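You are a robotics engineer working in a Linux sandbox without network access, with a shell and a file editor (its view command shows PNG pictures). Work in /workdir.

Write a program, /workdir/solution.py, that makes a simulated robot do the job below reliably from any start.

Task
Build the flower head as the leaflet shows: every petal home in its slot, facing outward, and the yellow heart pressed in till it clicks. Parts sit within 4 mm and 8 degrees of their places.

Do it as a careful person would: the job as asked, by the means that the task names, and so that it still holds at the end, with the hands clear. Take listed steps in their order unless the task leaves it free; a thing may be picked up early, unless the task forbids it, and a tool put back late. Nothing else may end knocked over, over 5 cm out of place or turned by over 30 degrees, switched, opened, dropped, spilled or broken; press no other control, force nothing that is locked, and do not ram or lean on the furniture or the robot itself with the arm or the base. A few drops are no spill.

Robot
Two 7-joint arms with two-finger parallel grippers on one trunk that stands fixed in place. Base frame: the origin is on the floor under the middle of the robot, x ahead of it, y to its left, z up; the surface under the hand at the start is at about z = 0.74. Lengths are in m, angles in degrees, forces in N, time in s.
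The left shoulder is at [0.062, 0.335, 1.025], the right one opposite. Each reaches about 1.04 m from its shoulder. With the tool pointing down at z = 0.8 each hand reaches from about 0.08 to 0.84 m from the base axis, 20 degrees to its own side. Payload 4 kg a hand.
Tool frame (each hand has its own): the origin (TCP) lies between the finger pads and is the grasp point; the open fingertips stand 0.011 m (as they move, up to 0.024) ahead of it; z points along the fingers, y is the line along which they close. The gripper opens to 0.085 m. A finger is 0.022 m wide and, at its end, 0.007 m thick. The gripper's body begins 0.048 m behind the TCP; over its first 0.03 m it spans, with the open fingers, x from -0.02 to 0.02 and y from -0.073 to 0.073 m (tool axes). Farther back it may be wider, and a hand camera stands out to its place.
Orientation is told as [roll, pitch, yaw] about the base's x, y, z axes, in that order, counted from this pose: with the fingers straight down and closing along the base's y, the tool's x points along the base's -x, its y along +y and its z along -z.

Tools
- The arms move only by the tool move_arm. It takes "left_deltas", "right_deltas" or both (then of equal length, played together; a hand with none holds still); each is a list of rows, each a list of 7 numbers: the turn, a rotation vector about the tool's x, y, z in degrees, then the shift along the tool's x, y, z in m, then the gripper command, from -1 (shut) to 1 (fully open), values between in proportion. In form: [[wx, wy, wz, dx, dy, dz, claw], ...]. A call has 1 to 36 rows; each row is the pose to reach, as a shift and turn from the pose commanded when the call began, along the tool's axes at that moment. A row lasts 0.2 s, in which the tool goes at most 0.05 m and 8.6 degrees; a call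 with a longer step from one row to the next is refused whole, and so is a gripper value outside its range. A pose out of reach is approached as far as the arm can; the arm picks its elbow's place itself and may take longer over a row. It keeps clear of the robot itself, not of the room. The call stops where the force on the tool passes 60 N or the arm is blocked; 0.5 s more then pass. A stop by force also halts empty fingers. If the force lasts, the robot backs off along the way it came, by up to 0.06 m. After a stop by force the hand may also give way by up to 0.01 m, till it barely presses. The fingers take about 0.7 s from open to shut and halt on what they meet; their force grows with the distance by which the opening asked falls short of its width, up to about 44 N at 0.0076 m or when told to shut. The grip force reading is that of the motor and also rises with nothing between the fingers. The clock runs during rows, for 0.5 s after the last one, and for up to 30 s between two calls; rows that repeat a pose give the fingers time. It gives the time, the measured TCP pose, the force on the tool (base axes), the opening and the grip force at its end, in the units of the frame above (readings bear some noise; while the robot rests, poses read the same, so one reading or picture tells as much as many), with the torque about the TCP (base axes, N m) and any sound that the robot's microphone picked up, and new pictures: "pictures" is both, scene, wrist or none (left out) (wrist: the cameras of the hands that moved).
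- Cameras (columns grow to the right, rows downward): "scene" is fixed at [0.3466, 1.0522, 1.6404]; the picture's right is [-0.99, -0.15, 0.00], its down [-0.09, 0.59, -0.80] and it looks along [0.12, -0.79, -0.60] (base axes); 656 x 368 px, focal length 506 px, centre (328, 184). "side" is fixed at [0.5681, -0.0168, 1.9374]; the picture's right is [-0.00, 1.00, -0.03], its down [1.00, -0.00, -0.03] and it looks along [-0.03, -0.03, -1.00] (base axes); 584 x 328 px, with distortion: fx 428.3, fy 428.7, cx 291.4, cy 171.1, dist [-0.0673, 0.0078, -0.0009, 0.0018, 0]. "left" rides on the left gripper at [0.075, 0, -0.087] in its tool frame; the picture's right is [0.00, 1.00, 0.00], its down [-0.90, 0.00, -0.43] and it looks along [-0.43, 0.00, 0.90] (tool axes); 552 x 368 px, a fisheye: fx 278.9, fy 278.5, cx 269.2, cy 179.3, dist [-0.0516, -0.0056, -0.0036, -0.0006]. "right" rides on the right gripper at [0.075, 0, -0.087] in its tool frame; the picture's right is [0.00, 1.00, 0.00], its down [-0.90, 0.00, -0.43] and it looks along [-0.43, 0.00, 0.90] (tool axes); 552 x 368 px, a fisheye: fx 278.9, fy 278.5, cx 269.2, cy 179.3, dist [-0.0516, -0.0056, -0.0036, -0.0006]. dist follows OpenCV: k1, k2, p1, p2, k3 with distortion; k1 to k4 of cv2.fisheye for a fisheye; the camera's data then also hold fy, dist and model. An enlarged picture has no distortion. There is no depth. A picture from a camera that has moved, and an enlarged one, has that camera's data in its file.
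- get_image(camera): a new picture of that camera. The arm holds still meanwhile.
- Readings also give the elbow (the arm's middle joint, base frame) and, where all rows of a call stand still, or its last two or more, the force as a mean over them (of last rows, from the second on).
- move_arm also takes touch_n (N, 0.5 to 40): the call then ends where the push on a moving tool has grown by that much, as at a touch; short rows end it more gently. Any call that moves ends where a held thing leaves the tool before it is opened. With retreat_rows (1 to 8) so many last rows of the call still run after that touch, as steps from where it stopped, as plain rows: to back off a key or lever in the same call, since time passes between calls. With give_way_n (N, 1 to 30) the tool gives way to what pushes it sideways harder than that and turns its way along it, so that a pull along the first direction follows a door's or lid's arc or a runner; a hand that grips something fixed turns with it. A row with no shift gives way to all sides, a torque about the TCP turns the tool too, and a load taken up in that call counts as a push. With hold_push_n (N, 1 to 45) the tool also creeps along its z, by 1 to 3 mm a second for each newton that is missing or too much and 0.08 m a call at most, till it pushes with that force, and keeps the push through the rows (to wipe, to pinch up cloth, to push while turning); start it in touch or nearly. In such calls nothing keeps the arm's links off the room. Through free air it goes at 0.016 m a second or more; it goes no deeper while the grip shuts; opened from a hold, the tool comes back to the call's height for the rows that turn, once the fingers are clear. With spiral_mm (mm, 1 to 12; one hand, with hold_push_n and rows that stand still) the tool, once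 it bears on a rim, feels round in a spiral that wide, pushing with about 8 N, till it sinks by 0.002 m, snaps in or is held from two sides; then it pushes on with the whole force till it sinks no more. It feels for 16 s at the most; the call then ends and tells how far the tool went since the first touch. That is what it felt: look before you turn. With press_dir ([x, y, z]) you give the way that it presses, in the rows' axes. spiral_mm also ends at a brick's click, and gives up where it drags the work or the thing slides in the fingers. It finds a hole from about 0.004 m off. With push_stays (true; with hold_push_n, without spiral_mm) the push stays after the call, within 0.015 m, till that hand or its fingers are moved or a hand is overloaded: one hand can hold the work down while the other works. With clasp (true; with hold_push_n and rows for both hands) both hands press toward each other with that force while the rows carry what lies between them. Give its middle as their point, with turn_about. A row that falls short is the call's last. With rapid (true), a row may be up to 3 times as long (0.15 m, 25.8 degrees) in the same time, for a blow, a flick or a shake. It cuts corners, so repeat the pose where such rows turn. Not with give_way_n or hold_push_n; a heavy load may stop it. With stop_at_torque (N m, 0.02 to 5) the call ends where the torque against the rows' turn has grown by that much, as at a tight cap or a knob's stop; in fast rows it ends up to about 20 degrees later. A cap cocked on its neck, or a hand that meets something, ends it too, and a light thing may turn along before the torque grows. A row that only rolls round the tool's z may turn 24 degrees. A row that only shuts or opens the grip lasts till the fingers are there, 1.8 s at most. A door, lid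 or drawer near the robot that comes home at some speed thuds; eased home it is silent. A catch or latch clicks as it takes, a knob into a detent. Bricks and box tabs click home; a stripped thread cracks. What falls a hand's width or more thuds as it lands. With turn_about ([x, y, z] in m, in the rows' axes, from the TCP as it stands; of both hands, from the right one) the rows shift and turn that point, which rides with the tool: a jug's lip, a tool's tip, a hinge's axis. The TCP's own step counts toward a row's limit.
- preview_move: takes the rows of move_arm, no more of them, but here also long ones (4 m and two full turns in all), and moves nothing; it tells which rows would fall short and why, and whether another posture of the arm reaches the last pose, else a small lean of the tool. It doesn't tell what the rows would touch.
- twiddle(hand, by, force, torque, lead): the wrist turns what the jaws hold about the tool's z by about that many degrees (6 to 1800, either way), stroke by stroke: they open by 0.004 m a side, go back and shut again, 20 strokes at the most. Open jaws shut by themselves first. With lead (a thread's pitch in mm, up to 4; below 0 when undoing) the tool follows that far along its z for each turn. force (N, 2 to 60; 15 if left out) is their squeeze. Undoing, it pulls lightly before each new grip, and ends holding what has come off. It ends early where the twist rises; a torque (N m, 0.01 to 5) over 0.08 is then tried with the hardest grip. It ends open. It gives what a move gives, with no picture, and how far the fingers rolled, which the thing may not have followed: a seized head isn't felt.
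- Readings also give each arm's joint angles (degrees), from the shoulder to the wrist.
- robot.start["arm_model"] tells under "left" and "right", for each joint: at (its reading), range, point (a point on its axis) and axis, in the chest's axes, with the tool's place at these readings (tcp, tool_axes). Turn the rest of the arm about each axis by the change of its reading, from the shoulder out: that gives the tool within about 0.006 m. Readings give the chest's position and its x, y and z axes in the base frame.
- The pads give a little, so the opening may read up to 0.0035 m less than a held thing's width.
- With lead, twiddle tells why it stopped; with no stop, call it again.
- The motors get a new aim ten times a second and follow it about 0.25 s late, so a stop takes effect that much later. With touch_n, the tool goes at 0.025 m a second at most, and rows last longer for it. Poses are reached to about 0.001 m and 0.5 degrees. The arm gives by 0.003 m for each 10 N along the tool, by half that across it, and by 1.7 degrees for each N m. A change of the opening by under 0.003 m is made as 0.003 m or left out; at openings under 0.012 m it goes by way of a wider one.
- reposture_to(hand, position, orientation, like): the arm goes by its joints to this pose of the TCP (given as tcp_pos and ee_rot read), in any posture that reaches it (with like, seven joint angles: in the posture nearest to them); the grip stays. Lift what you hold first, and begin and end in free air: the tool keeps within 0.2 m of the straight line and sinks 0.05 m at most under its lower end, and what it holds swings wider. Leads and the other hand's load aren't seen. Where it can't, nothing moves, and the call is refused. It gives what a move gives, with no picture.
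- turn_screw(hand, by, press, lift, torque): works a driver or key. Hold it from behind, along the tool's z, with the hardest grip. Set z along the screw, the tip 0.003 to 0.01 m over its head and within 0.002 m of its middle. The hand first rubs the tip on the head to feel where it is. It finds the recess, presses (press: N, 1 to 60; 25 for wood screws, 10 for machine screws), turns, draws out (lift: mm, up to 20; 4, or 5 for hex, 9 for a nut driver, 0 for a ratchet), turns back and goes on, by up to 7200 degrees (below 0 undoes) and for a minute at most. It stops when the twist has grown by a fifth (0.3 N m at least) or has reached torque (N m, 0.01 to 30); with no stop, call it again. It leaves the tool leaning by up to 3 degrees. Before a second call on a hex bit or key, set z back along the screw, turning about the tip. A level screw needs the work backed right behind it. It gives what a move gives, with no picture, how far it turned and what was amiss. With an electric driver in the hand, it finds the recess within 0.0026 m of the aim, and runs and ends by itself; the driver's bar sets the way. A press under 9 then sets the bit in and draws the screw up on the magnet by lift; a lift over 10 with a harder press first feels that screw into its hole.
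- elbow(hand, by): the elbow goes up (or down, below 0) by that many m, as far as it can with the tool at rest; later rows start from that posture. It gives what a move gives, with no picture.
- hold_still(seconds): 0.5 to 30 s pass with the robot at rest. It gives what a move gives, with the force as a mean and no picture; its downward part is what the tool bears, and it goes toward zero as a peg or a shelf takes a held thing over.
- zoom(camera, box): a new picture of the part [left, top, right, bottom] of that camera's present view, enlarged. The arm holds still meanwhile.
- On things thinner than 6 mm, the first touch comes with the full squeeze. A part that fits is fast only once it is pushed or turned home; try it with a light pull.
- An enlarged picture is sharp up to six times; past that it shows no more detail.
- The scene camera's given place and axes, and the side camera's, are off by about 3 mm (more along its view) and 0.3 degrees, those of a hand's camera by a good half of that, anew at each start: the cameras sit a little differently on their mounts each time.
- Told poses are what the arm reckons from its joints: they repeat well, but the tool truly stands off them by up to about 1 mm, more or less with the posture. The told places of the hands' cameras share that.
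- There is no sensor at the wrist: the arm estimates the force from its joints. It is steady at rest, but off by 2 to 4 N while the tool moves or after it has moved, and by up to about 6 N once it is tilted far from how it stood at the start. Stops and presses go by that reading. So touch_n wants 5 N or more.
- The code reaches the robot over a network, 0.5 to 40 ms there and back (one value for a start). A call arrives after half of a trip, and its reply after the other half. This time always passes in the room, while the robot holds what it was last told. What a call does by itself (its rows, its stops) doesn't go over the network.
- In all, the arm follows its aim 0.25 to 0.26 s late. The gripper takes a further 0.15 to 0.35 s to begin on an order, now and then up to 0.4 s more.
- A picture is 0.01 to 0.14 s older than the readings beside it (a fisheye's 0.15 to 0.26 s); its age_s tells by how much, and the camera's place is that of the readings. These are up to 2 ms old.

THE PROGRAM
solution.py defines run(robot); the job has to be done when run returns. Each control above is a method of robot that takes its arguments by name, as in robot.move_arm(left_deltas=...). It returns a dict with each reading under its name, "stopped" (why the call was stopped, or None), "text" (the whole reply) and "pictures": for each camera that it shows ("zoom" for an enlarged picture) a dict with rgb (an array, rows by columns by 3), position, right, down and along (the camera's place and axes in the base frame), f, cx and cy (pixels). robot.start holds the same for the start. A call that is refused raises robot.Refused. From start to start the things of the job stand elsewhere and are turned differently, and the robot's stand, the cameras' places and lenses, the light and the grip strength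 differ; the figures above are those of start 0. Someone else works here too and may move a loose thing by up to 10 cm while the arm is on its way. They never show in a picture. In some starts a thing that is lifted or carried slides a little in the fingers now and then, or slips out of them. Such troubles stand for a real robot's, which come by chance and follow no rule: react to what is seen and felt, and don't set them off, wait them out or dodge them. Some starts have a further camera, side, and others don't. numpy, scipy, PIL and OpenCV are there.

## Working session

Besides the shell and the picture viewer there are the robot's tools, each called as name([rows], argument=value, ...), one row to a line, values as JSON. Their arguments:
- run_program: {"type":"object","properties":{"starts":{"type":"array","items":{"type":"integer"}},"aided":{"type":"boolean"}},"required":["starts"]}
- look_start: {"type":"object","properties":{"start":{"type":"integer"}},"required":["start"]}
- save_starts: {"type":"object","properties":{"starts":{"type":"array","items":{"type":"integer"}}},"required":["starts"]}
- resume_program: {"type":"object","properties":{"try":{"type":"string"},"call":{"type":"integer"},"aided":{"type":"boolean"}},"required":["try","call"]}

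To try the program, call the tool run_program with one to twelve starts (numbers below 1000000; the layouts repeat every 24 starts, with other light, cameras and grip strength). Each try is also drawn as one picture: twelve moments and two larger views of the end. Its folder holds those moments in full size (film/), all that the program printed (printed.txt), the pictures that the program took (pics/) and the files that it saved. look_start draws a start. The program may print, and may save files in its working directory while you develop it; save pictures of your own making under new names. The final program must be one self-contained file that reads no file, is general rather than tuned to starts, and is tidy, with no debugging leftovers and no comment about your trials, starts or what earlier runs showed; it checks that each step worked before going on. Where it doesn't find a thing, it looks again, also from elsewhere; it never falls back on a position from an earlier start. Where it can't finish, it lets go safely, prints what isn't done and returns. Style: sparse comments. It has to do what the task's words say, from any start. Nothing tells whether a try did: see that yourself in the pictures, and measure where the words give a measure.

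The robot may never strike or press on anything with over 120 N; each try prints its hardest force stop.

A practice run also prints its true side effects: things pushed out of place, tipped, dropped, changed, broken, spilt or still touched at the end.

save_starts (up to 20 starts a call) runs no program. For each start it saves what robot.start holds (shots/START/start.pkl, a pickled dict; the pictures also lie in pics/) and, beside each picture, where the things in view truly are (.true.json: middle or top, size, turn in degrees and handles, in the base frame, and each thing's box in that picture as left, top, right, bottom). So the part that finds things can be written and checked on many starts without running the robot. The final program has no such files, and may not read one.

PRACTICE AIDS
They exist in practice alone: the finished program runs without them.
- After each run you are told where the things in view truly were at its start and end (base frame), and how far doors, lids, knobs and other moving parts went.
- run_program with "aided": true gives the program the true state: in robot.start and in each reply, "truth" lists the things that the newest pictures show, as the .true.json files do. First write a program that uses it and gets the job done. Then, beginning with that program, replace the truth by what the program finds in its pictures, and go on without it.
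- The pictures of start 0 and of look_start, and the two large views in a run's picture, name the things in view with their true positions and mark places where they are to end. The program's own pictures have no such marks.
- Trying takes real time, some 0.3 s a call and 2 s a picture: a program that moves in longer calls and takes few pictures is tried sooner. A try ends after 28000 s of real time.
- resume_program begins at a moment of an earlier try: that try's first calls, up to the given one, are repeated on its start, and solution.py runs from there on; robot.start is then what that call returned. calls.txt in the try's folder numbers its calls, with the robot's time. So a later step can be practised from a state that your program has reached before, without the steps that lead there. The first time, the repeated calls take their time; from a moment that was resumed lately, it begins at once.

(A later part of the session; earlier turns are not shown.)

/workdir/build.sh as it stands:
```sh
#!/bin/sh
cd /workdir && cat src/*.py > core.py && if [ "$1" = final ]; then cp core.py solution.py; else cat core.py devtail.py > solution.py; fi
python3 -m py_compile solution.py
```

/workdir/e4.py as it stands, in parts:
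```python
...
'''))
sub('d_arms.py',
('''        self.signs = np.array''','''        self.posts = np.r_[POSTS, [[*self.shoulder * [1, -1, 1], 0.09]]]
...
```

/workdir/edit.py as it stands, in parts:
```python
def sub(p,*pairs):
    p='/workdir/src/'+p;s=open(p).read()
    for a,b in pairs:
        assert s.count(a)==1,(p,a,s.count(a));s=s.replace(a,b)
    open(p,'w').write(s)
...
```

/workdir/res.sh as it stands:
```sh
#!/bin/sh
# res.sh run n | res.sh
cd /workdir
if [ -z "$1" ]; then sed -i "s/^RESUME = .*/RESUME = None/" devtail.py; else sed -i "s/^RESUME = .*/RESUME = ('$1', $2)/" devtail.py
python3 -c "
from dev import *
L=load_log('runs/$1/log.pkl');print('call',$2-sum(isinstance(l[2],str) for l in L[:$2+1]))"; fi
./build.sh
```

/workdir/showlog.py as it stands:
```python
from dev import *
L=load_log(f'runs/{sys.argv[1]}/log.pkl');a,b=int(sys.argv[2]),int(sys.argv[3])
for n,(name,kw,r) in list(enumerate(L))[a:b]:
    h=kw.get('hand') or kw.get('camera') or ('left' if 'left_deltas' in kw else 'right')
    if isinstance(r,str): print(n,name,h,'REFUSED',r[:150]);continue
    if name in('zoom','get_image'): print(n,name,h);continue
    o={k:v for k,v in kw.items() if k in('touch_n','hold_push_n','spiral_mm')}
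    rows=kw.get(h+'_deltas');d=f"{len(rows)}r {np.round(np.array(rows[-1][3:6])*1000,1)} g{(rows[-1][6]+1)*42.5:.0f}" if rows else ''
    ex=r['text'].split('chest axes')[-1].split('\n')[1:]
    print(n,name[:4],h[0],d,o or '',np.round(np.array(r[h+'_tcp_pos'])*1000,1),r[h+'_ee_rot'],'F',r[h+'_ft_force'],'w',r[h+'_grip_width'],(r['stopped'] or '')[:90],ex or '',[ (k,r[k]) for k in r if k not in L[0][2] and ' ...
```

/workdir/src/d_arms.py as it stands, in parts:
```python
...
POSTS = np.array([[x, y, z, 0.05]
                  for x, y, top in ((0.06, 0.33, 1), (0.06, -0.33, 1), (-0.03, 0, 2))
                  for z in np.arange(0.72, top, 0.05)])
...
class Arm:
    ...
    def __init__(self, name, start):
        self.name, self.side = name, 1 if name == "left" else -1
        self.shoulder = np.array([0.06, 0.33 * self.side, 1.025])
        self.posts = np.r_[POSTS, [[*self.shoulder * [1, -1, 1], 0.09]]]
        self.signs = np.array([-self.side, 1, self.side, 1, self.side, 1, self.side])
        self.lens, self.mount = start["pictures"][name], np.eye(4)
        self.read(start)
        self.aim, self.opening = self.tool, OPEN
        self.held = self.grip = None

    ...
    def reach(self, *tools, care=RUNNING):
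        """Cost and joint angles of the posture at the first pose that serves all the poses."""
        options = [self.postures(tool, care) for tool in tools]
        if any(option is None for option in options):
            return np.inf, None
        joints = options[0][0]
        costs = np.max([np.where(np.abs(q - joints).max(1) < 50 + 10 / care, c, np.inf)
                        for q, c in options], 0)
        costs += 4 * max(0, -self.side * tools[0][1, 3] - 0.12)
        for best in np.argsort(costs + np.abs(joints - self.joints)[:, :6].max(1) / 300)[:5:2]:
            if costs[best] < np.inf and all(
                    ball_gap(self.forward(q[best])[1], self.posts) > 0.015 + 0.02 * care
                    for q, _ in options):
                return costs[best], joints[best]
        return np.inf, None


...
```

```bash
cd /workdir; python3 - <<'E'
from edit import *
sub('d_arms.py',
('''        self.posts = np.r_[POSTS, [[*self.shoulder * [1, -1, 1], 0.09]]]
''',''),
('''        costs += 4 * max(0, -self.side * tools[0][1, 3] - 0.12)
''','''        costs += 4 * max(0, -self.side * tools[0][1, 3] - 0.12)
        trunk = np.r_[POSTS, [[*self.shoulder * [1, -1, 1], 0.09]]]
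'''),
('self.posts)','trunk)'))
E
./res.sh 036_start14 489
```

```text
call 489
```

resume_program(try="036_start14", call=489)

```text
start 14: the program ran to its end; ended at 1758 s after 307 calls; force stops 0; side effects: none; picture: runs/037_start14/film.png
truly, at the start (base frame, m): flower hub middle [0.576, 0.123, 0.792], turned 173.0 degrees; large flower petal middle [0.53, 0.456, 0.761], turned -92.0 degrees; large flower petal middle [0.649, 0.428, 0.774], turned -91.0 degrees; large flower petal middle [0.793, 0.486, 0.747], turned 172.0 degrees; large flower petal middle [0.535, 0.335, 0.774], turned -91.0 degrees; large flower petal middle [0.648, 0.334, 0.774], turned -91.0 degrees; large flower petal middle [0.761, 0.332, 0.774], turned -91.0 degrees; large flower petal middle [0.759, 0.238, 0.774], turned -91.0 degrees; medium flower petal middle [0.666, -0.164, 0.783], turned -91.0 degrees; medium flower petal middle [0.665, -0.253, 0.783], turned -91.0 degrees; medium flower petal middle [0.664, -0.342, 0.783], turned -91.0 degrees; medium flower petal middle [0.766, -0.165, 0.783], turned -91.0 degrees; medium flower petal middle [0.765, -0.254, 0.783], turned -91.0 degrees; medium flower petal middle [0.862, -0.395, 0.742], turned -51.0 degrees; small flower petal middle [0.514, -0.03, 0.751], turned 111.0 degrees; small flower petal middle [0.625, -0.031, 0.751], turned 129.0 degrees
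truly, at the end (base frame, m): flower hub middle [0.567, 0.116, 0.792], turned 174.0 degrees; large flower petal middle [0.498, 0.185, 0.833], turned 135.0 degrees; large flower petal middle [0.516, 0.034, 0.833], turned -122.0 degrees; large flower petal middle [0.578, 0.213, 0.833], turned 84.0 degrees; large flower petal middle [0.649, 0.168, 0.833], turned 32.0 degrees; large flower petal middle [0.471, 0.105, 0.833], turned -173.0 degrees; large flower petal middle [0.599, 0.025, 0.833], turned -71.0 degrees; large flower petal middle [0.659, 0.084, 0.833], turned -19.0 degrees; medium flower petal middle [0.523, 0.057, 0.849], turned -126.0 degrees; medium flower petal middle [0.494, 0.124, 0.849], turned 174.0 degrees; medium flower petal middle [0.597, 0.049, 0.849], turned -66.0 degrees; medium flower petal middle [0.61, 0.176, 0.849], turned 54.0 degrees; medium flower petal middle [0.64, 0.108, 0.849], turned -6.0 degrees; medium flower petal middle [0.538, 0.184, 0.849], turned 114.0 degrees; small flower petal middle [0.59, 0.076, 0.861], turned -60.0 degrees; small flower petal middle [0.572, 0.162, 0.861], turned 84.0 degrees
[20] laid
[20] PICK left medium petal False block 0 0 47 [7.5 0.  0. ] 3.2 True
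[42] hover True 0.87 86.0 [-0.2 -0.   1.   0.4 -0.1 -0.2]
[47] in [-0.3 -0.5 -0.2]
[64] PICK left small petal False block 0 0 62 [7.5 0.  3. ] 2.0 True
[84] hover True 0.97 30.0 [ 0.2  0.   0.2  0.  -1.1 -0. ]
[89] in [ 0.3  0.2 -0.2]
[93] PICK left small petal False block 0 0 62 [7.5 0.  3. ] 2.1 True
[117] hover True 0.96 98.0 [ 1.1  0.1  0.6 -0.1  0.2  0.4]
[122] in [ 0.2 -0.4 -0.2]
[126] PICK right small petal True block 0 0 3 [7.5 0.  3. ] 1.8 True
[145] hover True 0.91 74.0 [ 0.1  0.1  0.2  0.1  0.  -0.4]
[150] in [-0.3  0.3  0.2]
[154] PICK right small petal False block 20 0 42 [6. 0. 0.] 4.6 True
[172] hover True 0.9 96.0 [0.5 0.2 0.6 0.3 0.2 0. ]
[177] in [ 0.3  0.7 -0.2]
[184]    home? False (2, 4) 1 0.88 [-6.9 -1.6  3.9 -5.5  0.1 -0.2]
[198]    home? False (2, 4) 3 0.39 [-0.1 -2.3  1.3 -5.2 -5.9  1.3]
[198]    home? True (2, 4) 3 0.48 [-0.3  0.2  1.9 -4.   2.5 -2. ]
[198] PICK right small petal False block 60 0 7 [-9.  0.  6.] 4.6 False
[226] laid
[226] PICK right small petal False block 0 0 62 [7.5 0.  3. ] 3.4 True
[246] hover True 0.93 94.0 [ 0.9 -0.   0.9 -0.2  0.2 -0.7]
[251] in [0.4 0.5 0.2]
[266] PICK right heart False head 30 0 53 [-1.5  0.  -3. ] 2.7 True
[285] hover True 0.94 175.0 [ 0.9  0.1 -0.2 -0.2 -0.6  3.6]
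[290] press 17 True
[290] in [ 0.8  1.2 -0. ]
[305] The flower head is built.
cpu 49 calls 307 refused 1
```

```bash
cd /workdir; cat ends.py; python3 showlog.py 037_start14 170 186 | cut -c1-200; python3 ends.py 037_start14
```

```text
"""ends.py run... : the last two close-ups of each try"""
from dev import *
ims=[]
for run in sys.argv[1:]:
    P=sorted(glob.glob(f'runs/{run}/pics/*zoom*.png'),key=lambda p:int(''.join(c for c in os.path.basename(p).split('_')[0] if c.isdigit())))
    for p in P[-3::2]:
        im=cv2.resize(cv2.imread(p),(480,480),interpolation=cv2.INTER_AREA);cv2.putText(im,run,(4,20),0,.7,(255,255,255),2);ims.append(im)
mont(ims,4,'v/a.png',1)
170 repo l   [ 536.8  347.2 1027.9] [0.1, -41.9, -80.2] F [-1.0, -0.6, -2.8] w 0.0851   
171 move l 2r [-0.  0. -0.] g85  [ 536.8  347.1 1028. ] [0.1, -41.8, -80.2] F [-1.1, -0.5, -2.7] w 0.0851   
172 zoom left
173 move r 6r [ 37.3   0.1 103.1] g0  [586.5 123.7 887.4] [-0.1, -20.3, 11.1] F [-0.2, 0.9, 0.0] w 0.0127   
174 zoom right
175 move r 1r [ 1.3 -0.4  2. ] g0  [586.1 123.3 885. ] [-0.1, -20.3, 11.6] F [1.0, 1.6, -0.5] w 0.0127   
176 move r 8r [ 4.8  0.  13.1] g0 {'touch_n': 7} [585.9 123.8 871.5] [-0.1, -20.3, 11.6] F [0.0, 1.3, 2.1] w 0.0127   
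177 move r 10r [ 6.6  0.  18. ] g0 {'touch_n': 14} [586.3 123.9 865.9] [0.0, -20.3, 11.4] F [0.9, 0.3, 1.2] w 0.0127 stopped in row 10 (right hand): the force on the tool changed by as much as was ask
178 move r 1r [ 0. -0.  0.] g17  [585.9 123.8 866.2] [0.0, -20.2, 11.5] F [3.1, 2.5, 1.9] w 0.0127   
179 move r 1r [ 0. -0.  0.] g17  [585.9 123.7 866.2] [0.0, -20.2, 11.5] F [3.1, 2.6, 2.2] w 0.0127   
180 move r 1r [ 0. -0.  0.] g17  [585.8 123.7 866.2] [0.0, -20.2, 11.5] F [3.1, 2.6, 2.2] w 0.0127   
181 move r 1r [ 0. -0.  0.] g21  [585.6 123.4 866.6] [0.0, -20.5, 11.5] F [2.5, 2.5, 2.5] w 0.0199   
182 move r 7r [-20.8  -0.  -86.3] g21  [575.3 120.9 953.5] [0.0, -20.2, 11.5] F [0.0, 1.5, -2.2] w 0.0207   
183 move r 1r [ 0. -0.  0.] g85  [575.1 121.  953.7] [0.0, -20.2, 11.5] F [0.1, 1.5, -2.2] w 0.0847   
184 zoom right
185 repo l   [ 250.3  560.2 1080.6] [0.0, 0.1, -139.9] F [-1.2, -0.8, -2.8] w 0.0851   
```

View /workdir/v/a.png

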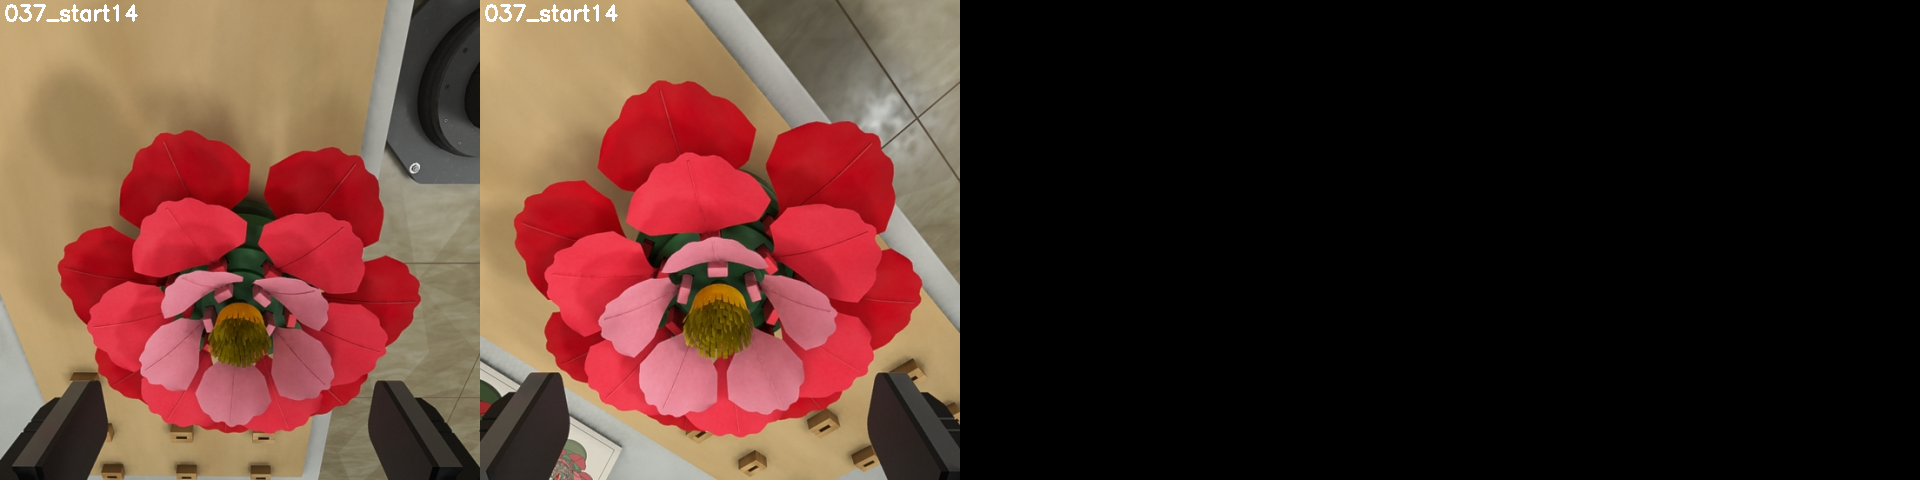

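```bash
cd /workdir; ./res.sh; grep -n "^RESUME" solution.py; awk 'length>100' src/*.py
```

```text
2230:RESUME = None
```

run_program(starts=[18,19,20,21,22,23,38,102])

```text
start 18: the program ran to its end; ended at 1664 s after 781 calls; force stops 0; side effects: none; picture: runs/038_start18/film.png
truly, at the start (base frame, m): flower hub middle [0.52, -0.044, 0.792], turned -89.0 degrees; large flower petal middle [0.38, 0.334, 0.774], turned -89.0 degrees; large flower petal middle [0.493, 0.336, 0.774], turned -89.0 degrees; large flower petal middle [0.606, 0.338, 0.774], turned -89.0 degrees; large flower petal middle [0.381, 0.24, 0.774], turned -89.0 degrees; large flower petal middle [0.494, 0.242, 0.774], turned -89.0 degrees; large flower petal middle [0.844, 0.282, 0.744], turned 55.0 degrees; large flower petal middle [0.609, 0.15, 0.774], turned -89.0 degrees; medium flower petal middle [0.529, -0.255, 0.783], turned -89.0 degrees; medium flower petal middle [0.53, -0.344, 0.783], turned -89.0 degrees; medium flower petal middle [0.532, -0.433, 0.783], turned -89.0 degrees; medium flower petal middle [0.782, -0.322, 0.742], turned -4.0 degrees; medium flower petal middle [0.63, -0.342, 0.783], turned -89.0 degrees; medium flower petal middle [0.632, -0.431, 0.783], turned -89.0 degrees; small flower petal middle [0.461, -0.183, 0.751], turned -6.0 degrees; small flower petal middle [0.447, -0.453, 0.751], turned -31.0 degrees
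truly, at the end (base frame, m): flower hub middle [0.513, -0.047, 0.792], turned -90.0 degrees; large flower petal middle [0.535, 0.047, 0.833], turned 77.0 degrees; large flower petal middle [0.453, -0.123, 0.833], turned -128.0 degrees; large flower petal middle [0.416, -0.048, 0.833], turned -180.0 degrees; large flower petal middle [0.601, -0.005, 0.833], turned 26.0 degrees; large flower petal middle [0.453, 0.028, 0.833], turned 129.0 degrees; large flower petal middle [0.601, -0.089, 0.833], turned -25.0 degrees; large flower petal middle [0.536, -0.142, 0.833], turned -77.0 degrees; medium flower petal middle [0.45, -0.085, 0.849], turned -150.0 degrees; medium flower petal middle [0.514, -0.121, 0.849], turned -90.0 degrees; medium flower petal middle [0.449, -0.011, 0.849], turned 150.0 degrees; medium flower petal middle [0.577, -0.01, 0.849], turned 30.0 degrees; medium flower petal middle [0.513, 0.026, 0.849], turned 90.0 degrees; medium flower petal middle [0.577, -0.084, 0.849], turned -30.0 degrees; small flower petal middle [0.499, -0.003, 0.861], turned 108.0 degrees; small flower petal middle [0.551, -0.02, 0.861], turned 36.0 degrees
.3 -0.1  0.3  0.1]
[276] in [ 0.4 -0.5  0. ]
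[280] PICK left large petal True block 0 0 2 [ 7.5  0.  -1.5] 2.2 True
[300] hover True 0.96 94.0 [ 0.4  0.1  0.8  0.5  0.2 -0.2]
[305] in [ 0.3 -0.2  0.3]
[309] PICK left large petal False block 45 15 19 [-1.5  0.   0. ] 7.2 False
[339] laid
[339] PICK left large petal False block 30 0 1 [-4.5  0.   0. ] 2.5 True
[354] hover True 0.87 110.0 [-0.3  0.1  1.  -0.3  0.7  0. ]
[359] in [ 0.4 -0.1  0.1]
[374] PICK right medium petal True block -10 0 12 [7.5 0.  1.5] 2.1 True
[393] hover True 0.91 151.0 [ 0.4 -0.1  1.6 -0.5  0.4  0.7]
[398] in [-0.4  0.7  0.3]
[402] PICK right medium petal True block -10 0 12 [7.5 0.  1.5] 2.1 True
[417] hover True 0.89 70.0 [ 0.2  0.   1.4  0.3  0.9 -0.1]
[422] in [0.4 0.3 0.1]
[426] PICK right medium petal True block -10 0 12 [7.5 0.  1.5] 2.1 True
[445] hover True 0.98 113.0 [-0.7  0.5 -3.1  0.   4.   0.5]
[450] in [0.1 1.  0.1]
[454] PICK right medium petal True block -10 0 12 [9. 0. 0.] 2.2 True
[473] hover True 0.95 130.0 [-1.1  0.   1.1  0.6  0.2  0.3]
[478] in [ 0.9 -0.3 -0.6]
[482] PICK right medium petal True block -10 0 12 [9. 0. 0.] 2.2 True
[499] hover True 0.97 76.0 [-1.5  0.1  0.6  0.1  1.  -0.1]
[504] in [1.3 0.1 0.1]
[508] PICK right medium petal False block 60 0 12 [-7.5  0.   7.5] 4.4 False
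[538] laid
[538] PICK left medium petal False block 0 0 47 [7.5 0.  0. ] 3.2 True
[558] hover True 0.95 109.0 [ 0.3 -0.   0.9  1.1  0.   0.9]
[563] in [ 0.4 -0.1 -0.4]
[578] PICK right small petal False block 0 0 62 [7.5 0.  3. ] 2.0 True
[598] hover True 0.76 59.0 [ 0.8  0.   0.9 -0.2 -0.4 -0.1]
[603] in [0.5 0.4 0.1]
[607] PICK right small petal False block 0 0 62 [7.5 0.  3. ] 2.1 True
[628] hover True 0.79 111.0 [ 1.   0.2  0.2  0.  -0.3 -0.4]
[633] in [ 0.5  0.8 -0.1]
[637] PICK left small petal False block 10 0 52 [7.5 0.  3. ] 3.0 True
[656] hover True 0.9 102.0 [ 0.1 -0.2  0.5  0.2 -0.3  0.3]
[661] in [ 0.2  0.1 -0. ]
[670] PICK right small petal False block 0 0 62 [9.  0.  1.5] 4.3 True
[691] hover True 0.92 60.0 [ 0.5 -0.1 -0.8  0.1  0.6 -0. ]
[696] in [ 0.4  0.2 -0.5]
[700] PICK right small petal False block 20 0 42 [6. 0. 0.] 5.0 True
[717] hover True 0.96 89.0 [ 0.9  0.   0.4  0.3 -0.3  0.1]
[722] in [ 0.2 -0.2 -0.5]
[738] PICK left heart False head 20 0 58 [ 1.5  0.  -1.5] 2.1 True
[758] hover True 0.99 156.0 [-0.2  4.3  1.7  4.2  0.8 -4.2]
[763] press 17 False
[764] press 25 True
[764] in [ 0.5 -0.2 -2.2]
[779] The flower head is built.
cpu 151 calls 781 refused 0

start 19: the program ran to its end; ended at 1614 s after 755 calls; force stops 0; side effects: none; picture: runs/038_start19/film.png
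truly, at the start (base frame, m): flower hub middle [0.53, 0.05, 0.792], turned -90.0 degrees; large flower petal middle [0.385, 0.464, 0.757], turned -88.0 degrees; large flower petal middle [0.51, 0.431, 0.774], turned -90.0 degrees; large flower petal middle [0.623, 0.431, 0.774], turned -90.0 degrees; large flower petal middle [0.347, 0.313, 0.749], turned 54.0 degrees; large flower petal middle [0.51, 0.337, 0.774], turned -90.0 degrees; large flower petal middle [0.623, 0.337, 0.774], turned -90.0 degrees; large flower petal middle [0.623, 0.243, 0.774], turned -90.0 degrees; medium flower petal middle [0.535, -0.16, 0.783], turned -90.0 degrees; medium flower petal middle [0.535, -0.249, 0.783], turned -90.0 degrees; medium flower petal middle [0.535, -0.338, 0.783], turned -90.0 degrees; medium flower petal middle [0.635, -0.16, 0.783], turned -90.0 degrees; medium flower petal middle [0.635, -0.249, 0.783], turned -90.0 degrees; medium flower petal middle [0.635, -0.338, 0.783], turned -90.0 degrees; small flower petal middle [0.343, 0.042, 0.747], turned 169.0 degrees; small flower petal middle [0.418, -0.068, 0.751], turned -28.0 degrees
truly, at the end (base frame, m): flower hub middle [0.528, 0.048, 0.792], turned -91.0 degrees; large flower petal middle [0.616, 0.088, 0.833], turned 25.0 degrees; large flower petal middle [0.549, -0.047, 0.833], turned -78.0 degrees; large flower petal middle [0.467, -0.028, 0.833], turned -129.0 degrees; large flower petal middle [0.551, 0.142, 0.833], turned 76.0 degrees; large flower petal middle [0.469, 0.124, 0.833], turned 128.0 degrees; large flower petal middle [0.431, 0.049, 0.833], turned 179.0 degrees; large flower petal middle [0.615, 0.004, 0.833], turned -26.0 degrees; medium flower petal middle [0.592,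 0.01, 0.849], turned -31.0 degrees; medium flower petal middle [0.593, 0.084, 0.849], turned 29.0 degrees; medium flower petal middle [0.527, -0.026, 0.849], turned -91.0 degrees; medium flower petal middle [0.464, 0.012, 0.849], turned -151.0 degrees; medium flower petal middle [0.465, 0.085, 0.849], turned 149.0 degrees; medium flower petal middle [0.529, 0.121, 0.849], turned 89.0 degrees; small flower petal middle [0.513, 0.004, 0.861], turned -109.0 degrees; small flower petal middle [0.515, 0.092, 0.861], turned 107.0 degrees
[266] hover True 0.96 81.0 [-0.7 -0.1  1.  -0.9  0.8  0.3]
[271] in [0.4 0.  0. ]
[275] PICK left large petal True block -10 0 12 [7.5 0.  1.5] 1.6 True
[295] hover True 0.97 95.0 [-0.2  0.1  1.4  0.1  0.8 -0.3]
[300] in [-0.2  0.1  0.1]
[304] PICK left large petal True block 0 0 2 [ 7.5  0.  -1.5] 2.5 True
[319] hover True 0.93 98.0 [-0.4 -0.1  0.5 -1.1 -0.5  0.1]
[324] in [ 0.6 -0.1 -0.6]
[340] PICK right medium petal True block 0 4 5 [7.5 0.  0. ] 3.1 True
[359] hover True 0.95 102.0 [-0.5 -0.1  0.7 -0.4  0.5 -0.2]
[364] in [ 0.   0.7 -0.2]
[368] PICK right medium petal True block -10 0 12 [7.5 0.  1.5] 2.1 True
[384] hover True 0.98 59.0 [-0.4 -0.1 -2.3  0.5  3.3 -0.3]
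[389] in [ 0.6  0.5 -0.1]
[393] PICK right medium petal True block -10 0 12 [7.5 0.  1.5] 2.1 True
[412] hover True 0.88 139.0 [-0.4  0.   1.7 -0.4  0.8  0.6]
[417] in [0.5 0.7 0.1]
[421] PICK right medium petal True block -10 0 12 [7.5 0.  1.5] 2.1 True
[441] hover True 0.91 112.0 [-0.1  0.1  1.  -0.5  0.1  0.4]
[446] in [ 0.3  0.3 -0.1]
[450] PICK right medium petal True block 0 0 2 [7.5 0.  0. ] 2.4 True
[470] hover True 0.9 128.0 [-2.9 -0.1 -3.2  0.2  3.6  0.3]
[475] in [ 0.7 -0.1 -1. ]
[479] PICK right medium petal True block -15 0 17 [-7.5  0.   3. ] 10.5 False
[514] laid
[514] PICK left medium petal False block 0 0 47 [7.5 0.  0. ] 3.1 True
[532] hover True 0.94 106.0 [-0.4  0.2  0.5  0.6 -0.3  0.3]
[537] in [-0.2 -0.   0. ]
[553] PICK right small petal False block 10 0 52 [6.  0.  1.5] 2.2 True
[572] hover True 0.76 118.0 [ 0.3  0.   0.5 -0.3  0.  -0.4]
[577] in [ 0.5  0.2 -0.1]
[581] PICK left small petal False block 0 0 62 [7.5 0.  3. ] 2.0 True
[604] hover True 0.91 116.0 [-0.3  0.  -0.8  0.4  0.   0.2]
[609] in [-0.1  0.5 -0.4]
[613] PICK right small petal True block 0 0 3 [7.5 0.  0. ] 3.6 True
[633] hover True 0.91 53.0 [-0.7 -0.2  0.3  0.4 -0.   0.1]
[638] in [ 0.5  0.3 -0.3]
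[642] PICK right small petal True block 0 0 3 [7.5 0.  3. ] 1.6 True
[657] hover False 0.61 62.0 [0. 0. 0. 0. 0. 0.]
[663] hover True 0.92 103.0 [-0.8  0.1 -3.  -0.8  0.8 -0.1]
[668] in [-0.5  0.1 -0.2]
[675] PICK right small petal True block 0 0 3 [7.5 0.  3. ] 2.3 True
[690] hover True 0.9 103.0 [ 0.  -0.   0.3 -0.2  0.2  0.2]
[695] in [0.  0.6 2.6]
[713] PICK left heart False head 20 0 61 [ 0.   0.  -1.5] 2.0 True
[732] hover True 0.98 169.0 [-1.1 -0.3 -0.2 -0.8 -0.3  6.3]
[737] press 17 False
[738] press 25 True
[738] in [ 0.3 -0.1 -0.4]
[753] The flower head is built.
cpu 109 calls 755 refused 0

start 20: the program ran to its end; ended at 1637 s after 771 calls; force stops 0; side effects: none; picture: runs/038_start20/film.png
truly, at the start (base frame, m): flower hub middle [0.465, 0.061, 0.792], turned -46.0 degrees; large flower petal middle [0.497, 0.431, 0.774], turned -90.0 degrees; large flower petal middle [0.61, 0.431, 0.774], turned -90.0 degrees; large flower petal middle [0.723, 0.431, 0.774], turned -90.0 degrees; large flower petal middle [0.497, 0.337, 0.774], turned -90.0 degrees; large flower petal middle [0.61, 0.337, 0.774], turned -90.0 degrees; large flower petal middle [0.723, 0.337, 0.774], turned -90.0 degrees; large flower petal middle [0.723, 0.243, 0.774], turned -90.0 degrees; medium flower petal middle [0.635, -0.16, 0.783], turned -90.0 degrees; medium flower petal middle [0.635, -0.249, 0.783], turned -90.0 degrees; medium flower petal middle [0.635, -0.338, 0.783], turned -90.0 degrees; medium flower petal middle [0.735, -0.16, 0.783], turned -90.0 degrees; medium flower petal middle [0.735, -0.249, 0.783], turned -90.0 degrees; medium flower petal middle [0.735, -0.338, 0.783], turned -90.0 degrees; small flower petal middle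 [0.548, -0.162, 0.79], turned -90.0 degrees; small flower petal middle [0.434, -0.192, 0.747], turned -65.0 degrees
truly, at the end (base frame, m): flower hub middle [0.463, 0.059, 0.792], turned -47.0 degrees; large flower petal middle [0.414, 0.143, 0.833], turned 121.0 degrees; large flower petal middle [0.367, 0.072, 0.833], turned 172.0 degrees; large flower petal middle [0.393, -0.008, 0.833], turned -137.0 degrees; large flower petal middle [0.498, 0.15, 0.833], turned 69.0 degrees; large flower petal middle [0.556, 0.088, 0.833], turned 18.0 degrees; large flower petal middle [0.471, -0.038, 0.833], turned -85.0 degrees; large flower petal middle [0.544, 0.005, 0.833], turned -34.0 degrees; medium flower petal middle [0.514, 0.006, 0.849], turned -47.0 degrees; medium flower petal middle [0.484, 0.129, 0.849], turned 73.0 degrees; medium flower petal middle [0.535, 0.076, 0.849], turned 13.0 degrees; medium flower petal middle [0.442, -0.011, 0.849], turned -107.0 degrees; medium flower petal middle [0.392, 0.042, 0.849], turned -167.0 degrees; medium flower petal middle [0.413, 0.112, 0.849], turned 133.0 degrees; small flower petal middle [0.422, 0.081, 0.861], turned 151.0 degrees; small flower petal middle [0.429, 0.027, 0.861], turned -137.0 degrees
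 right medium petal True block -10 0 12 [7.5 0.  1.5] 2.2 True
[404] hover True 0.88 81.0 [-0.2  0.1  0.4 -1.2  0.4 -0.1]
[409] in [0.6 0.1 0. ]
[413] PICK right medium petal True block -10 0 12 [9. 0. 0.] 2.3 True
[435] hover True 0.93 101.0 [-0.3  0.2  1.1 -0.3  0.7  0.3]
[440] in [ 0.4  0.6 -0.5]
[444] PICK right medium petal True block -15 4 17 [-7.5  0.   1.5] 11.8 False
[446] Setback: no way for the right hand.
[446] PICK right medium petal True block -15 8 19 [-7.5  0.   3. ] 14.1 False
[446] Setback: no way for the right hand.
[446] PICK right medium petal True block -15 4 17 [-7.5  0.   1.5] 16.8 False
[446] Setback: no way for the right hand.
[488] unexplained [array([ 825., -455.,  757.])] missing []
[488] found {1: 1, 2: 5, 3: 1} [(3, [472.0, -333.0, 777.0], [90.0, 0.0, 92.0]), (2, [711.0, -50.0, 758.0], [-150.0, 0.0, 62.0]), (2, [421.0, -160.0, 750.0], [-69.0, 1.0, 56.0]), (2, [465.0, -387.0, 755.0], [-122.0, 0.0, 68.0]), (2, [552.0, -338.0, 757.0], [-89.0, -0.0, 67.0])]
[488] PICK right medium petal True block -10 0 12 [7.5 0.  1.5] 8.2 True
[505] hover True 0.4 97.0 [-0.3 -0.   0.2  0.8  0.3  0.2]
[510] in [ 0.4  0.1 -0.3]
[525] PICK left small petal False block 10 0 52 [6.  0.  1.5] 2.2 True
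[545] hover True 0.86 100.0 [ 0.5  0.  -0.3  0.5  0.2  0.9]
[550] in [ 0.3 -0.2 -0.8]
[554] PICK right small petal False block 10 0 46 [7.5 0.  0. ] 2.8 True
[573] hover False 0.29 102.0 [0. 0. 0. 0. 0. 0.]
[577] hover True 0.75 32.0 [ 1.4 -0.  -0.1 -0.  -0.4 -0. ]
[582] in [ 0.3  0.2 -1. ]
[586] PICK right small petal False block 10 0 58 [7.5 0.  3. ] 3.6 True
[604] hover True 0.91 54.0 [-0.3  0.  -0.9  0.4  0.   0.4]
[609] in [ 0.1  0.4 -0.6]
[613] PICK right small petal False block 10 0 57 [7.5 0.  3. ] 3.2 True
[630] hover True 0.77 133.0 [ 3.1  0.1  0.6  0.3  0.2 -0.1]
[635] in [ 0.2  1.1 -0.3]
[639] PICK right small petal True block 0 0 4 [7.5 0.  3. ] 2.0 True
[655] hover False 0.4 85.0 [0. 0. 0. 0. 0. 0.]
[661] hover True 0.92 102.0 [ 0.2  0.1  0.1 -0.4 -0.2 -0.1]
[666] in [ 0.4  0.  -0.5]
[681] PICK right heart False head 40 0 52 [-7.5  0.  -3. ] 4.1 True
[687] Setback: the heart isn't where it was.
[728] unexplained [] missing []
[728] found {3: 1} [(3, [471.0, -332.0, 763.0], [90.0, 0.0, 78.0])]
[728] PICK left heart False head 30 0 48 [-3.  0. -3.] 3.8 True
[748] hover True 0.97 177.0 [ 0.8  0.7 -1.   0.1 -0.4  5.4]
[753] press 17 False
[754] press 25 True
[754] in [ 0.5 -0.6 -0.2]
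[767] The flower head is built.
cpu 194 calls 771 refused 0

start 21: the program ran to its end; ended at 2897 s after 1289 calls; force stops 0; side effects: none; picture: runs/038_start21/film.png
truly, at the start (base frame, m): flower hub middle [0.474, 0.142, 0.792], turned 148.0 degrees; large flower petal middle [0.415, 0.498, 0.75], turned -90.0 degrees; large flower petal middle [0.554, 0.459, 0.774], turned -90.0 degrees; large flower petal middle [0.667, 0.459, 0.774], turned -90.0 degrees; large flower petal middle [0.441, 0.366, 0.774], turned -90.0 degrees; large flower petal middle [0.554, 0.365, 0.774], turned -90.0 degrees; large flower petal middle [0.667, 0.365, 0.774], turned -90.0 degrees; large flower petal middle [0.666, 0.271, 0.774], turned -90.0 degrees; medium flower petal middle [0.577, -0.132, 0.783], turned -90.0 degrees; medium flower petal middle [0.576, -0.221, 0.783], turned -90.0 degrees; medium flower petal middle [0.576, -0.31, 0.783], turned -90.0 degrees; medium flower petal middle [0.831, -0.208, 0.742], turned -22.0 degrees; medium flower petal middle [0.676, -0.222, 0.783], turned -90.0 degrees; medium flower petal middle [0.676, -0.311, 0.783], turned -90.0 degrees; small flower petal middle [0.456, -0.194, 0.759], turned -2.0 degrees; small flower petal middle [0.573, -0.04, 0.751], turned 2.0 degrees
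truly, at the end (base frame, m): flower hub middle [0.473, 0.14, 0.792], turned 148.0 degrees; large flower petal middle [0.391, 0.088, 0.833], turned -148.0 degrees; large flower petal middle [0.441, 0.231, 0.833], turned 109.0 degrees; large flower petal middle [0.542, 0.071, 0.833], turned -45.0 degrees; large flower petal middle [0.525, 0.222, 0.833], turned 58.0 degrees; large flower petal middle [0.57, 0.15, 0.833], turned 6.0 degrees; large flower petal middle [0.462, 0.043, 0.833], turned -96.0 degrees; large flower petal middle [0.382, 0.172, 0.833], turned 161.0 degrees; medium flower petal middle [0.47, 0.066, 0.849], turned -92.0 degrees; medium flower petal middle [0.535, 0.101, 0.849], turned -32.0 degrees; medium flower petal middle [0.408, 0.105, 0.849], turned -152.0 degrees; medium flower petal middle [0.538, 0.174, 0.849], turned 28.0 degrees; medium flower petal middle [0.411, 0.179, 0.849], turned 148.0 degrees; medium flower petal middle [0.476, 0.213, 0.849], turned 88.0 degrees; small flower petal middle [0.476, 0.093, 0.861], turned -86.0 degrees; small flower petal middle [0.518, 0.128, 0.861], turned -14.0 degrees
62.0], [-2.0, 1.0, 53.0]), (2, [485.0, -331.0, 758.0], [164.0, -0.0, 61.0]), (2, [608.0, 6.0, 759.0], [-89.0, 1.0, 62.0]), (2, [402.0, -44.0, 759.0], [-60.0, 0.0, 62.0]), (1, [639.0, 487.0, 752.0], [-26.0, 0.0, -90.0]), (2, [379.0, -306.0, 760.0], [102.0, -46.0, 65.0])]
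[859] PICK left medium petal False blade 45 0 50 [-1.5  0.   4.5] 18.0 False
[889] Setback: the medium petal isn't where it was laid.
[929] unexplained [] missing []
[929] found {3: 1, 2: 5, 1: 1} [(3, [494.0, 422.0, 766.0], [123.0, 0.0, 80.0]), (2, [423.0, -190.0, 762.0], [-2.0, 1.0, 53.0]), (2, [402.0, -44.0, 760.0], [-60.0, 0.0, 62.0]), (2, [485.0, -331.0, 759.0], [165.0, 1.0, 62.0]), (2, [608.0, 7.0, 759.0], [-89.0, 1.0, 62.0]), (2, [379.0, -305.0, 761.0], [102.0, -47.0, 64.0]), (1, [655.0, 456.0, 753.0], [69.0, 0.0, -91.0])]
[929] PICK left medium petal False blade -45 0 50 [0.  0.  4.5] 19.6 False
[959] laid
[959] PICK left medium petal False blade -60 0 23 [1.5 0.  4.5] 16.0 False
[987] laid
[987] PICK left medium petal False blade -60 0 22 [1.5 0.  4.5] 16.0 False
[1015] laid
[1015] PICK left medium petal False blade -60 0 22 [1.5 0.  4.5] 16.0 False
[1043] laid
[1043] PICK left medium petal False block 0 0 47 [7.5 0.  0. ] 3.9 True
[1060] hover True 0.93 110.0 [-0.2  0.2 -0.4  0.5 -0.2  0.4]
[1065] in [ 0.9 -0.8 -0.6]
[1079] PICK right small petal False block 10 0 43 [6.  0.  1.5] 3.0 True
[1098] hover True 1.0 35.0 [ 1.1 -0.   1.3  0.   0.3  0. ]
[1103] in [ 0.2 -0.2 -0.3]
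[1107] PICK right small petal False block 0 0 62 [7.5 0.  3. ] 2.2 True
[1125] hover True 0.81 83.0 [ 2.  -0.   0.9  0.4 -0.   0.3]
[1130] in [ 0.5  0.1 -0.7]
[1134] PICK right small petal False block 0 0 62 [7.5 0.  3. ] 2.6 True
[1152] hover True 0.94 95.0 [0.3 0.  0.7 0.  0.1 0. ]
[1157] in [-0.3  0.3 -0.3]
[1161] PICK left small petal False block 20 0 42 [6. 0. 0.] 4.7 True
[1182] hover True 0.95 95.0 [ 0.5  0.4 -0.9  0.2 -0.4  0.2]
[1187] in [ 0.5  0.2 -0.1]
[1191]    home? True (2, 1) 1 0.97 [-1.6  0.1  1.5 -0.1  0.6  0.4]
[1191] PICK right small petal False block 10 4 63 [7.5 0.  0. ] 6.2 True
[1214] hover True 0.89 104.0 [ 0.8  0.2 -0.5 -1.  -0.3  0.5]
[1218] NOT IN [ 1.1  0.1 14.1]
[1225] hover True 0.91 125.0 [ 0.1 -0.1 -0.1 -0.1  1.   1.1]
[1230] in [ 0.1 -0.5 -0.4]
[1245] PICK left heart False head 20 0 60 [ 0.   0.  -1.5] 1.7 True
[1267] hover True 0.97 158.0 [ 3.4 -4.6 -0.5 -5.3 -1.8 -3.3]
[1272] press 17 True
[1272] in [ 0.1 -0.5 -0. ]
[1285] The flower head is built.
cpu 503 calls 1289 refused 3

start 22: the program ran to its end; ended at 1351 s after 681 calls; force stops 0; side effects: none; picture: runs/038_start22/film.png
truly, at the start (base frame, m): flower hub middle [0.43, -0.152, 0.792], turned -21.0 degrees; large flower petal middle [0.439, 0.26, 0.774], turned -90.0 degrees; large flower petal middle [0.552, 0.26, 0.774], turned -90.0 degrees; large flower petal middle [0.665, 0.261, 0.774], turned -90.0 degrees; large flower petal middle [0.44, 0.166, 0.774], turned -90.0 degrees; large flower petal middle [0.553, 0.166, 0.774], turned -90.0 degrees; large flower petal middle [0.666, 0.167, 0.774], turned -90.0 degrees; large flower petal middle [0.666, 0.073, 0.774], turned -90.0 degrees; medium flower petal middle [0.578, -0.331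, 0.783], turned -90.0 degrees; medium flower petal middle [0.578, -0.42, 0.783], turned -90.0 degrees; medium flower petal middle [0.578, -0.509, 0.783], turned -90.0 degrees; medium flower petal middle [0.678, -0.331, 0.783], turned -90.0 degrees; medium flower petal middle [0.678, -0.42, 0.783], turned -90.0 degrees; medium flower petal middle [0.678, -0.509, 0.783], turned -90.0 degrees; small flower petal middle [0.372, -0.32, 0.747], turned -124.0 degrees; small flower petal middle [0.483, -0.303, 0.759], turned 178.0 degrees
truly, at the end (base frame, m): flower hub middle [0.429, -0.152, 0.792], turned -21.0 degrees; large flower petal middle [0.42, -0.055, 0.833], turned 95.0 degrees; large flower petal middle [0.336, -0.181, 0.833], turned -162.0 degrees; large flower petal middle [0.394, -0.242, 0.833], turned -111.0 degrees; large flower petal middle [0.499, -0.085, 0.833], turned 43.0 degrees; large flower petal middle [0.348, -0.098, 0.833], turned 146.0 degrees; large flower petal middle [0.525, -0.165, 0.833], turned -8.0 degrees; large flower petal middle [0.478, -0.235, 0.833], turned -59.0 degrees; medium flower petal middle [0.44, -0.224, 0.849], turned -81.0 degrees; medium flower petal middle [0.36, -0.125, 0.849], turned 159.0 degrees; medium flower petal middle [0.497, -0.178, 0.849], turned -21.0 degrees; medium flower petal middle [0.417, -0.079, 0.849], turned 99.0 degrees; medium flower petal middle [0.372, -0.198, 0.849], turned -141.0 degrees; medium flower petal middle [0.486, -0.105, 0.849], turned 39.0 degrees; small flower petal middle [0.382, -0.149, 0.861], turned 177.0 degrees; small flower petal middle [0.412, -0.195, 0.861], turned -111.0 degrees
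0.97 118.0 [-1.5 -0.  -2.3  0.6  4.   0.4]
[213] in [ 0.8 -0.5  0. ]
[217] PICK left large petal True block 0 0 2 [ 7.5  0.  -1.5] 2.6 True
[232] hover True 0.94 142.0 [-0.   0.1 -2.4 -0.   2.6  0.6]
[237] in [ 0.1 -0.6 -0.3]
[241] PICK left large petal True block 30 0 28 [-4.5  0.   0. ] 3.1 True
[258] hover True 0.99 83.0 [-0.2  0.   0.7  0.   0.   0. ]
[263] in [ 0.1 -0.6 -0.3]
[278] PICK right medium petal True block 0 0 2 [7.5 0.  0. ] 2.4 True
[298] hover True 0.97 71.0 [ 0.3 -0.  -0.3  0.7  0.2 -0.3]
[303] in [ 0.4  0.1 -0.6]
[307] PICK right medium petal True block -10 0 12 [7.5 0.  1.5] 2.1 True
[325] hover True 0.95 100.0 [-0.2 -0.4 -0.3  1.   0.1 -0.1]
[330] in [ 0.5 -0.4 -0.6]
[334] PICK right medium petal True block -10 0 12 [7.5 0.  1.5] 2.1 True
[349] hover True 0.88 139.0 [ 0.5  0.2  0.4 -0.2  0.3  0.5]
[354] in [ 0.6  0.2 -0.6]
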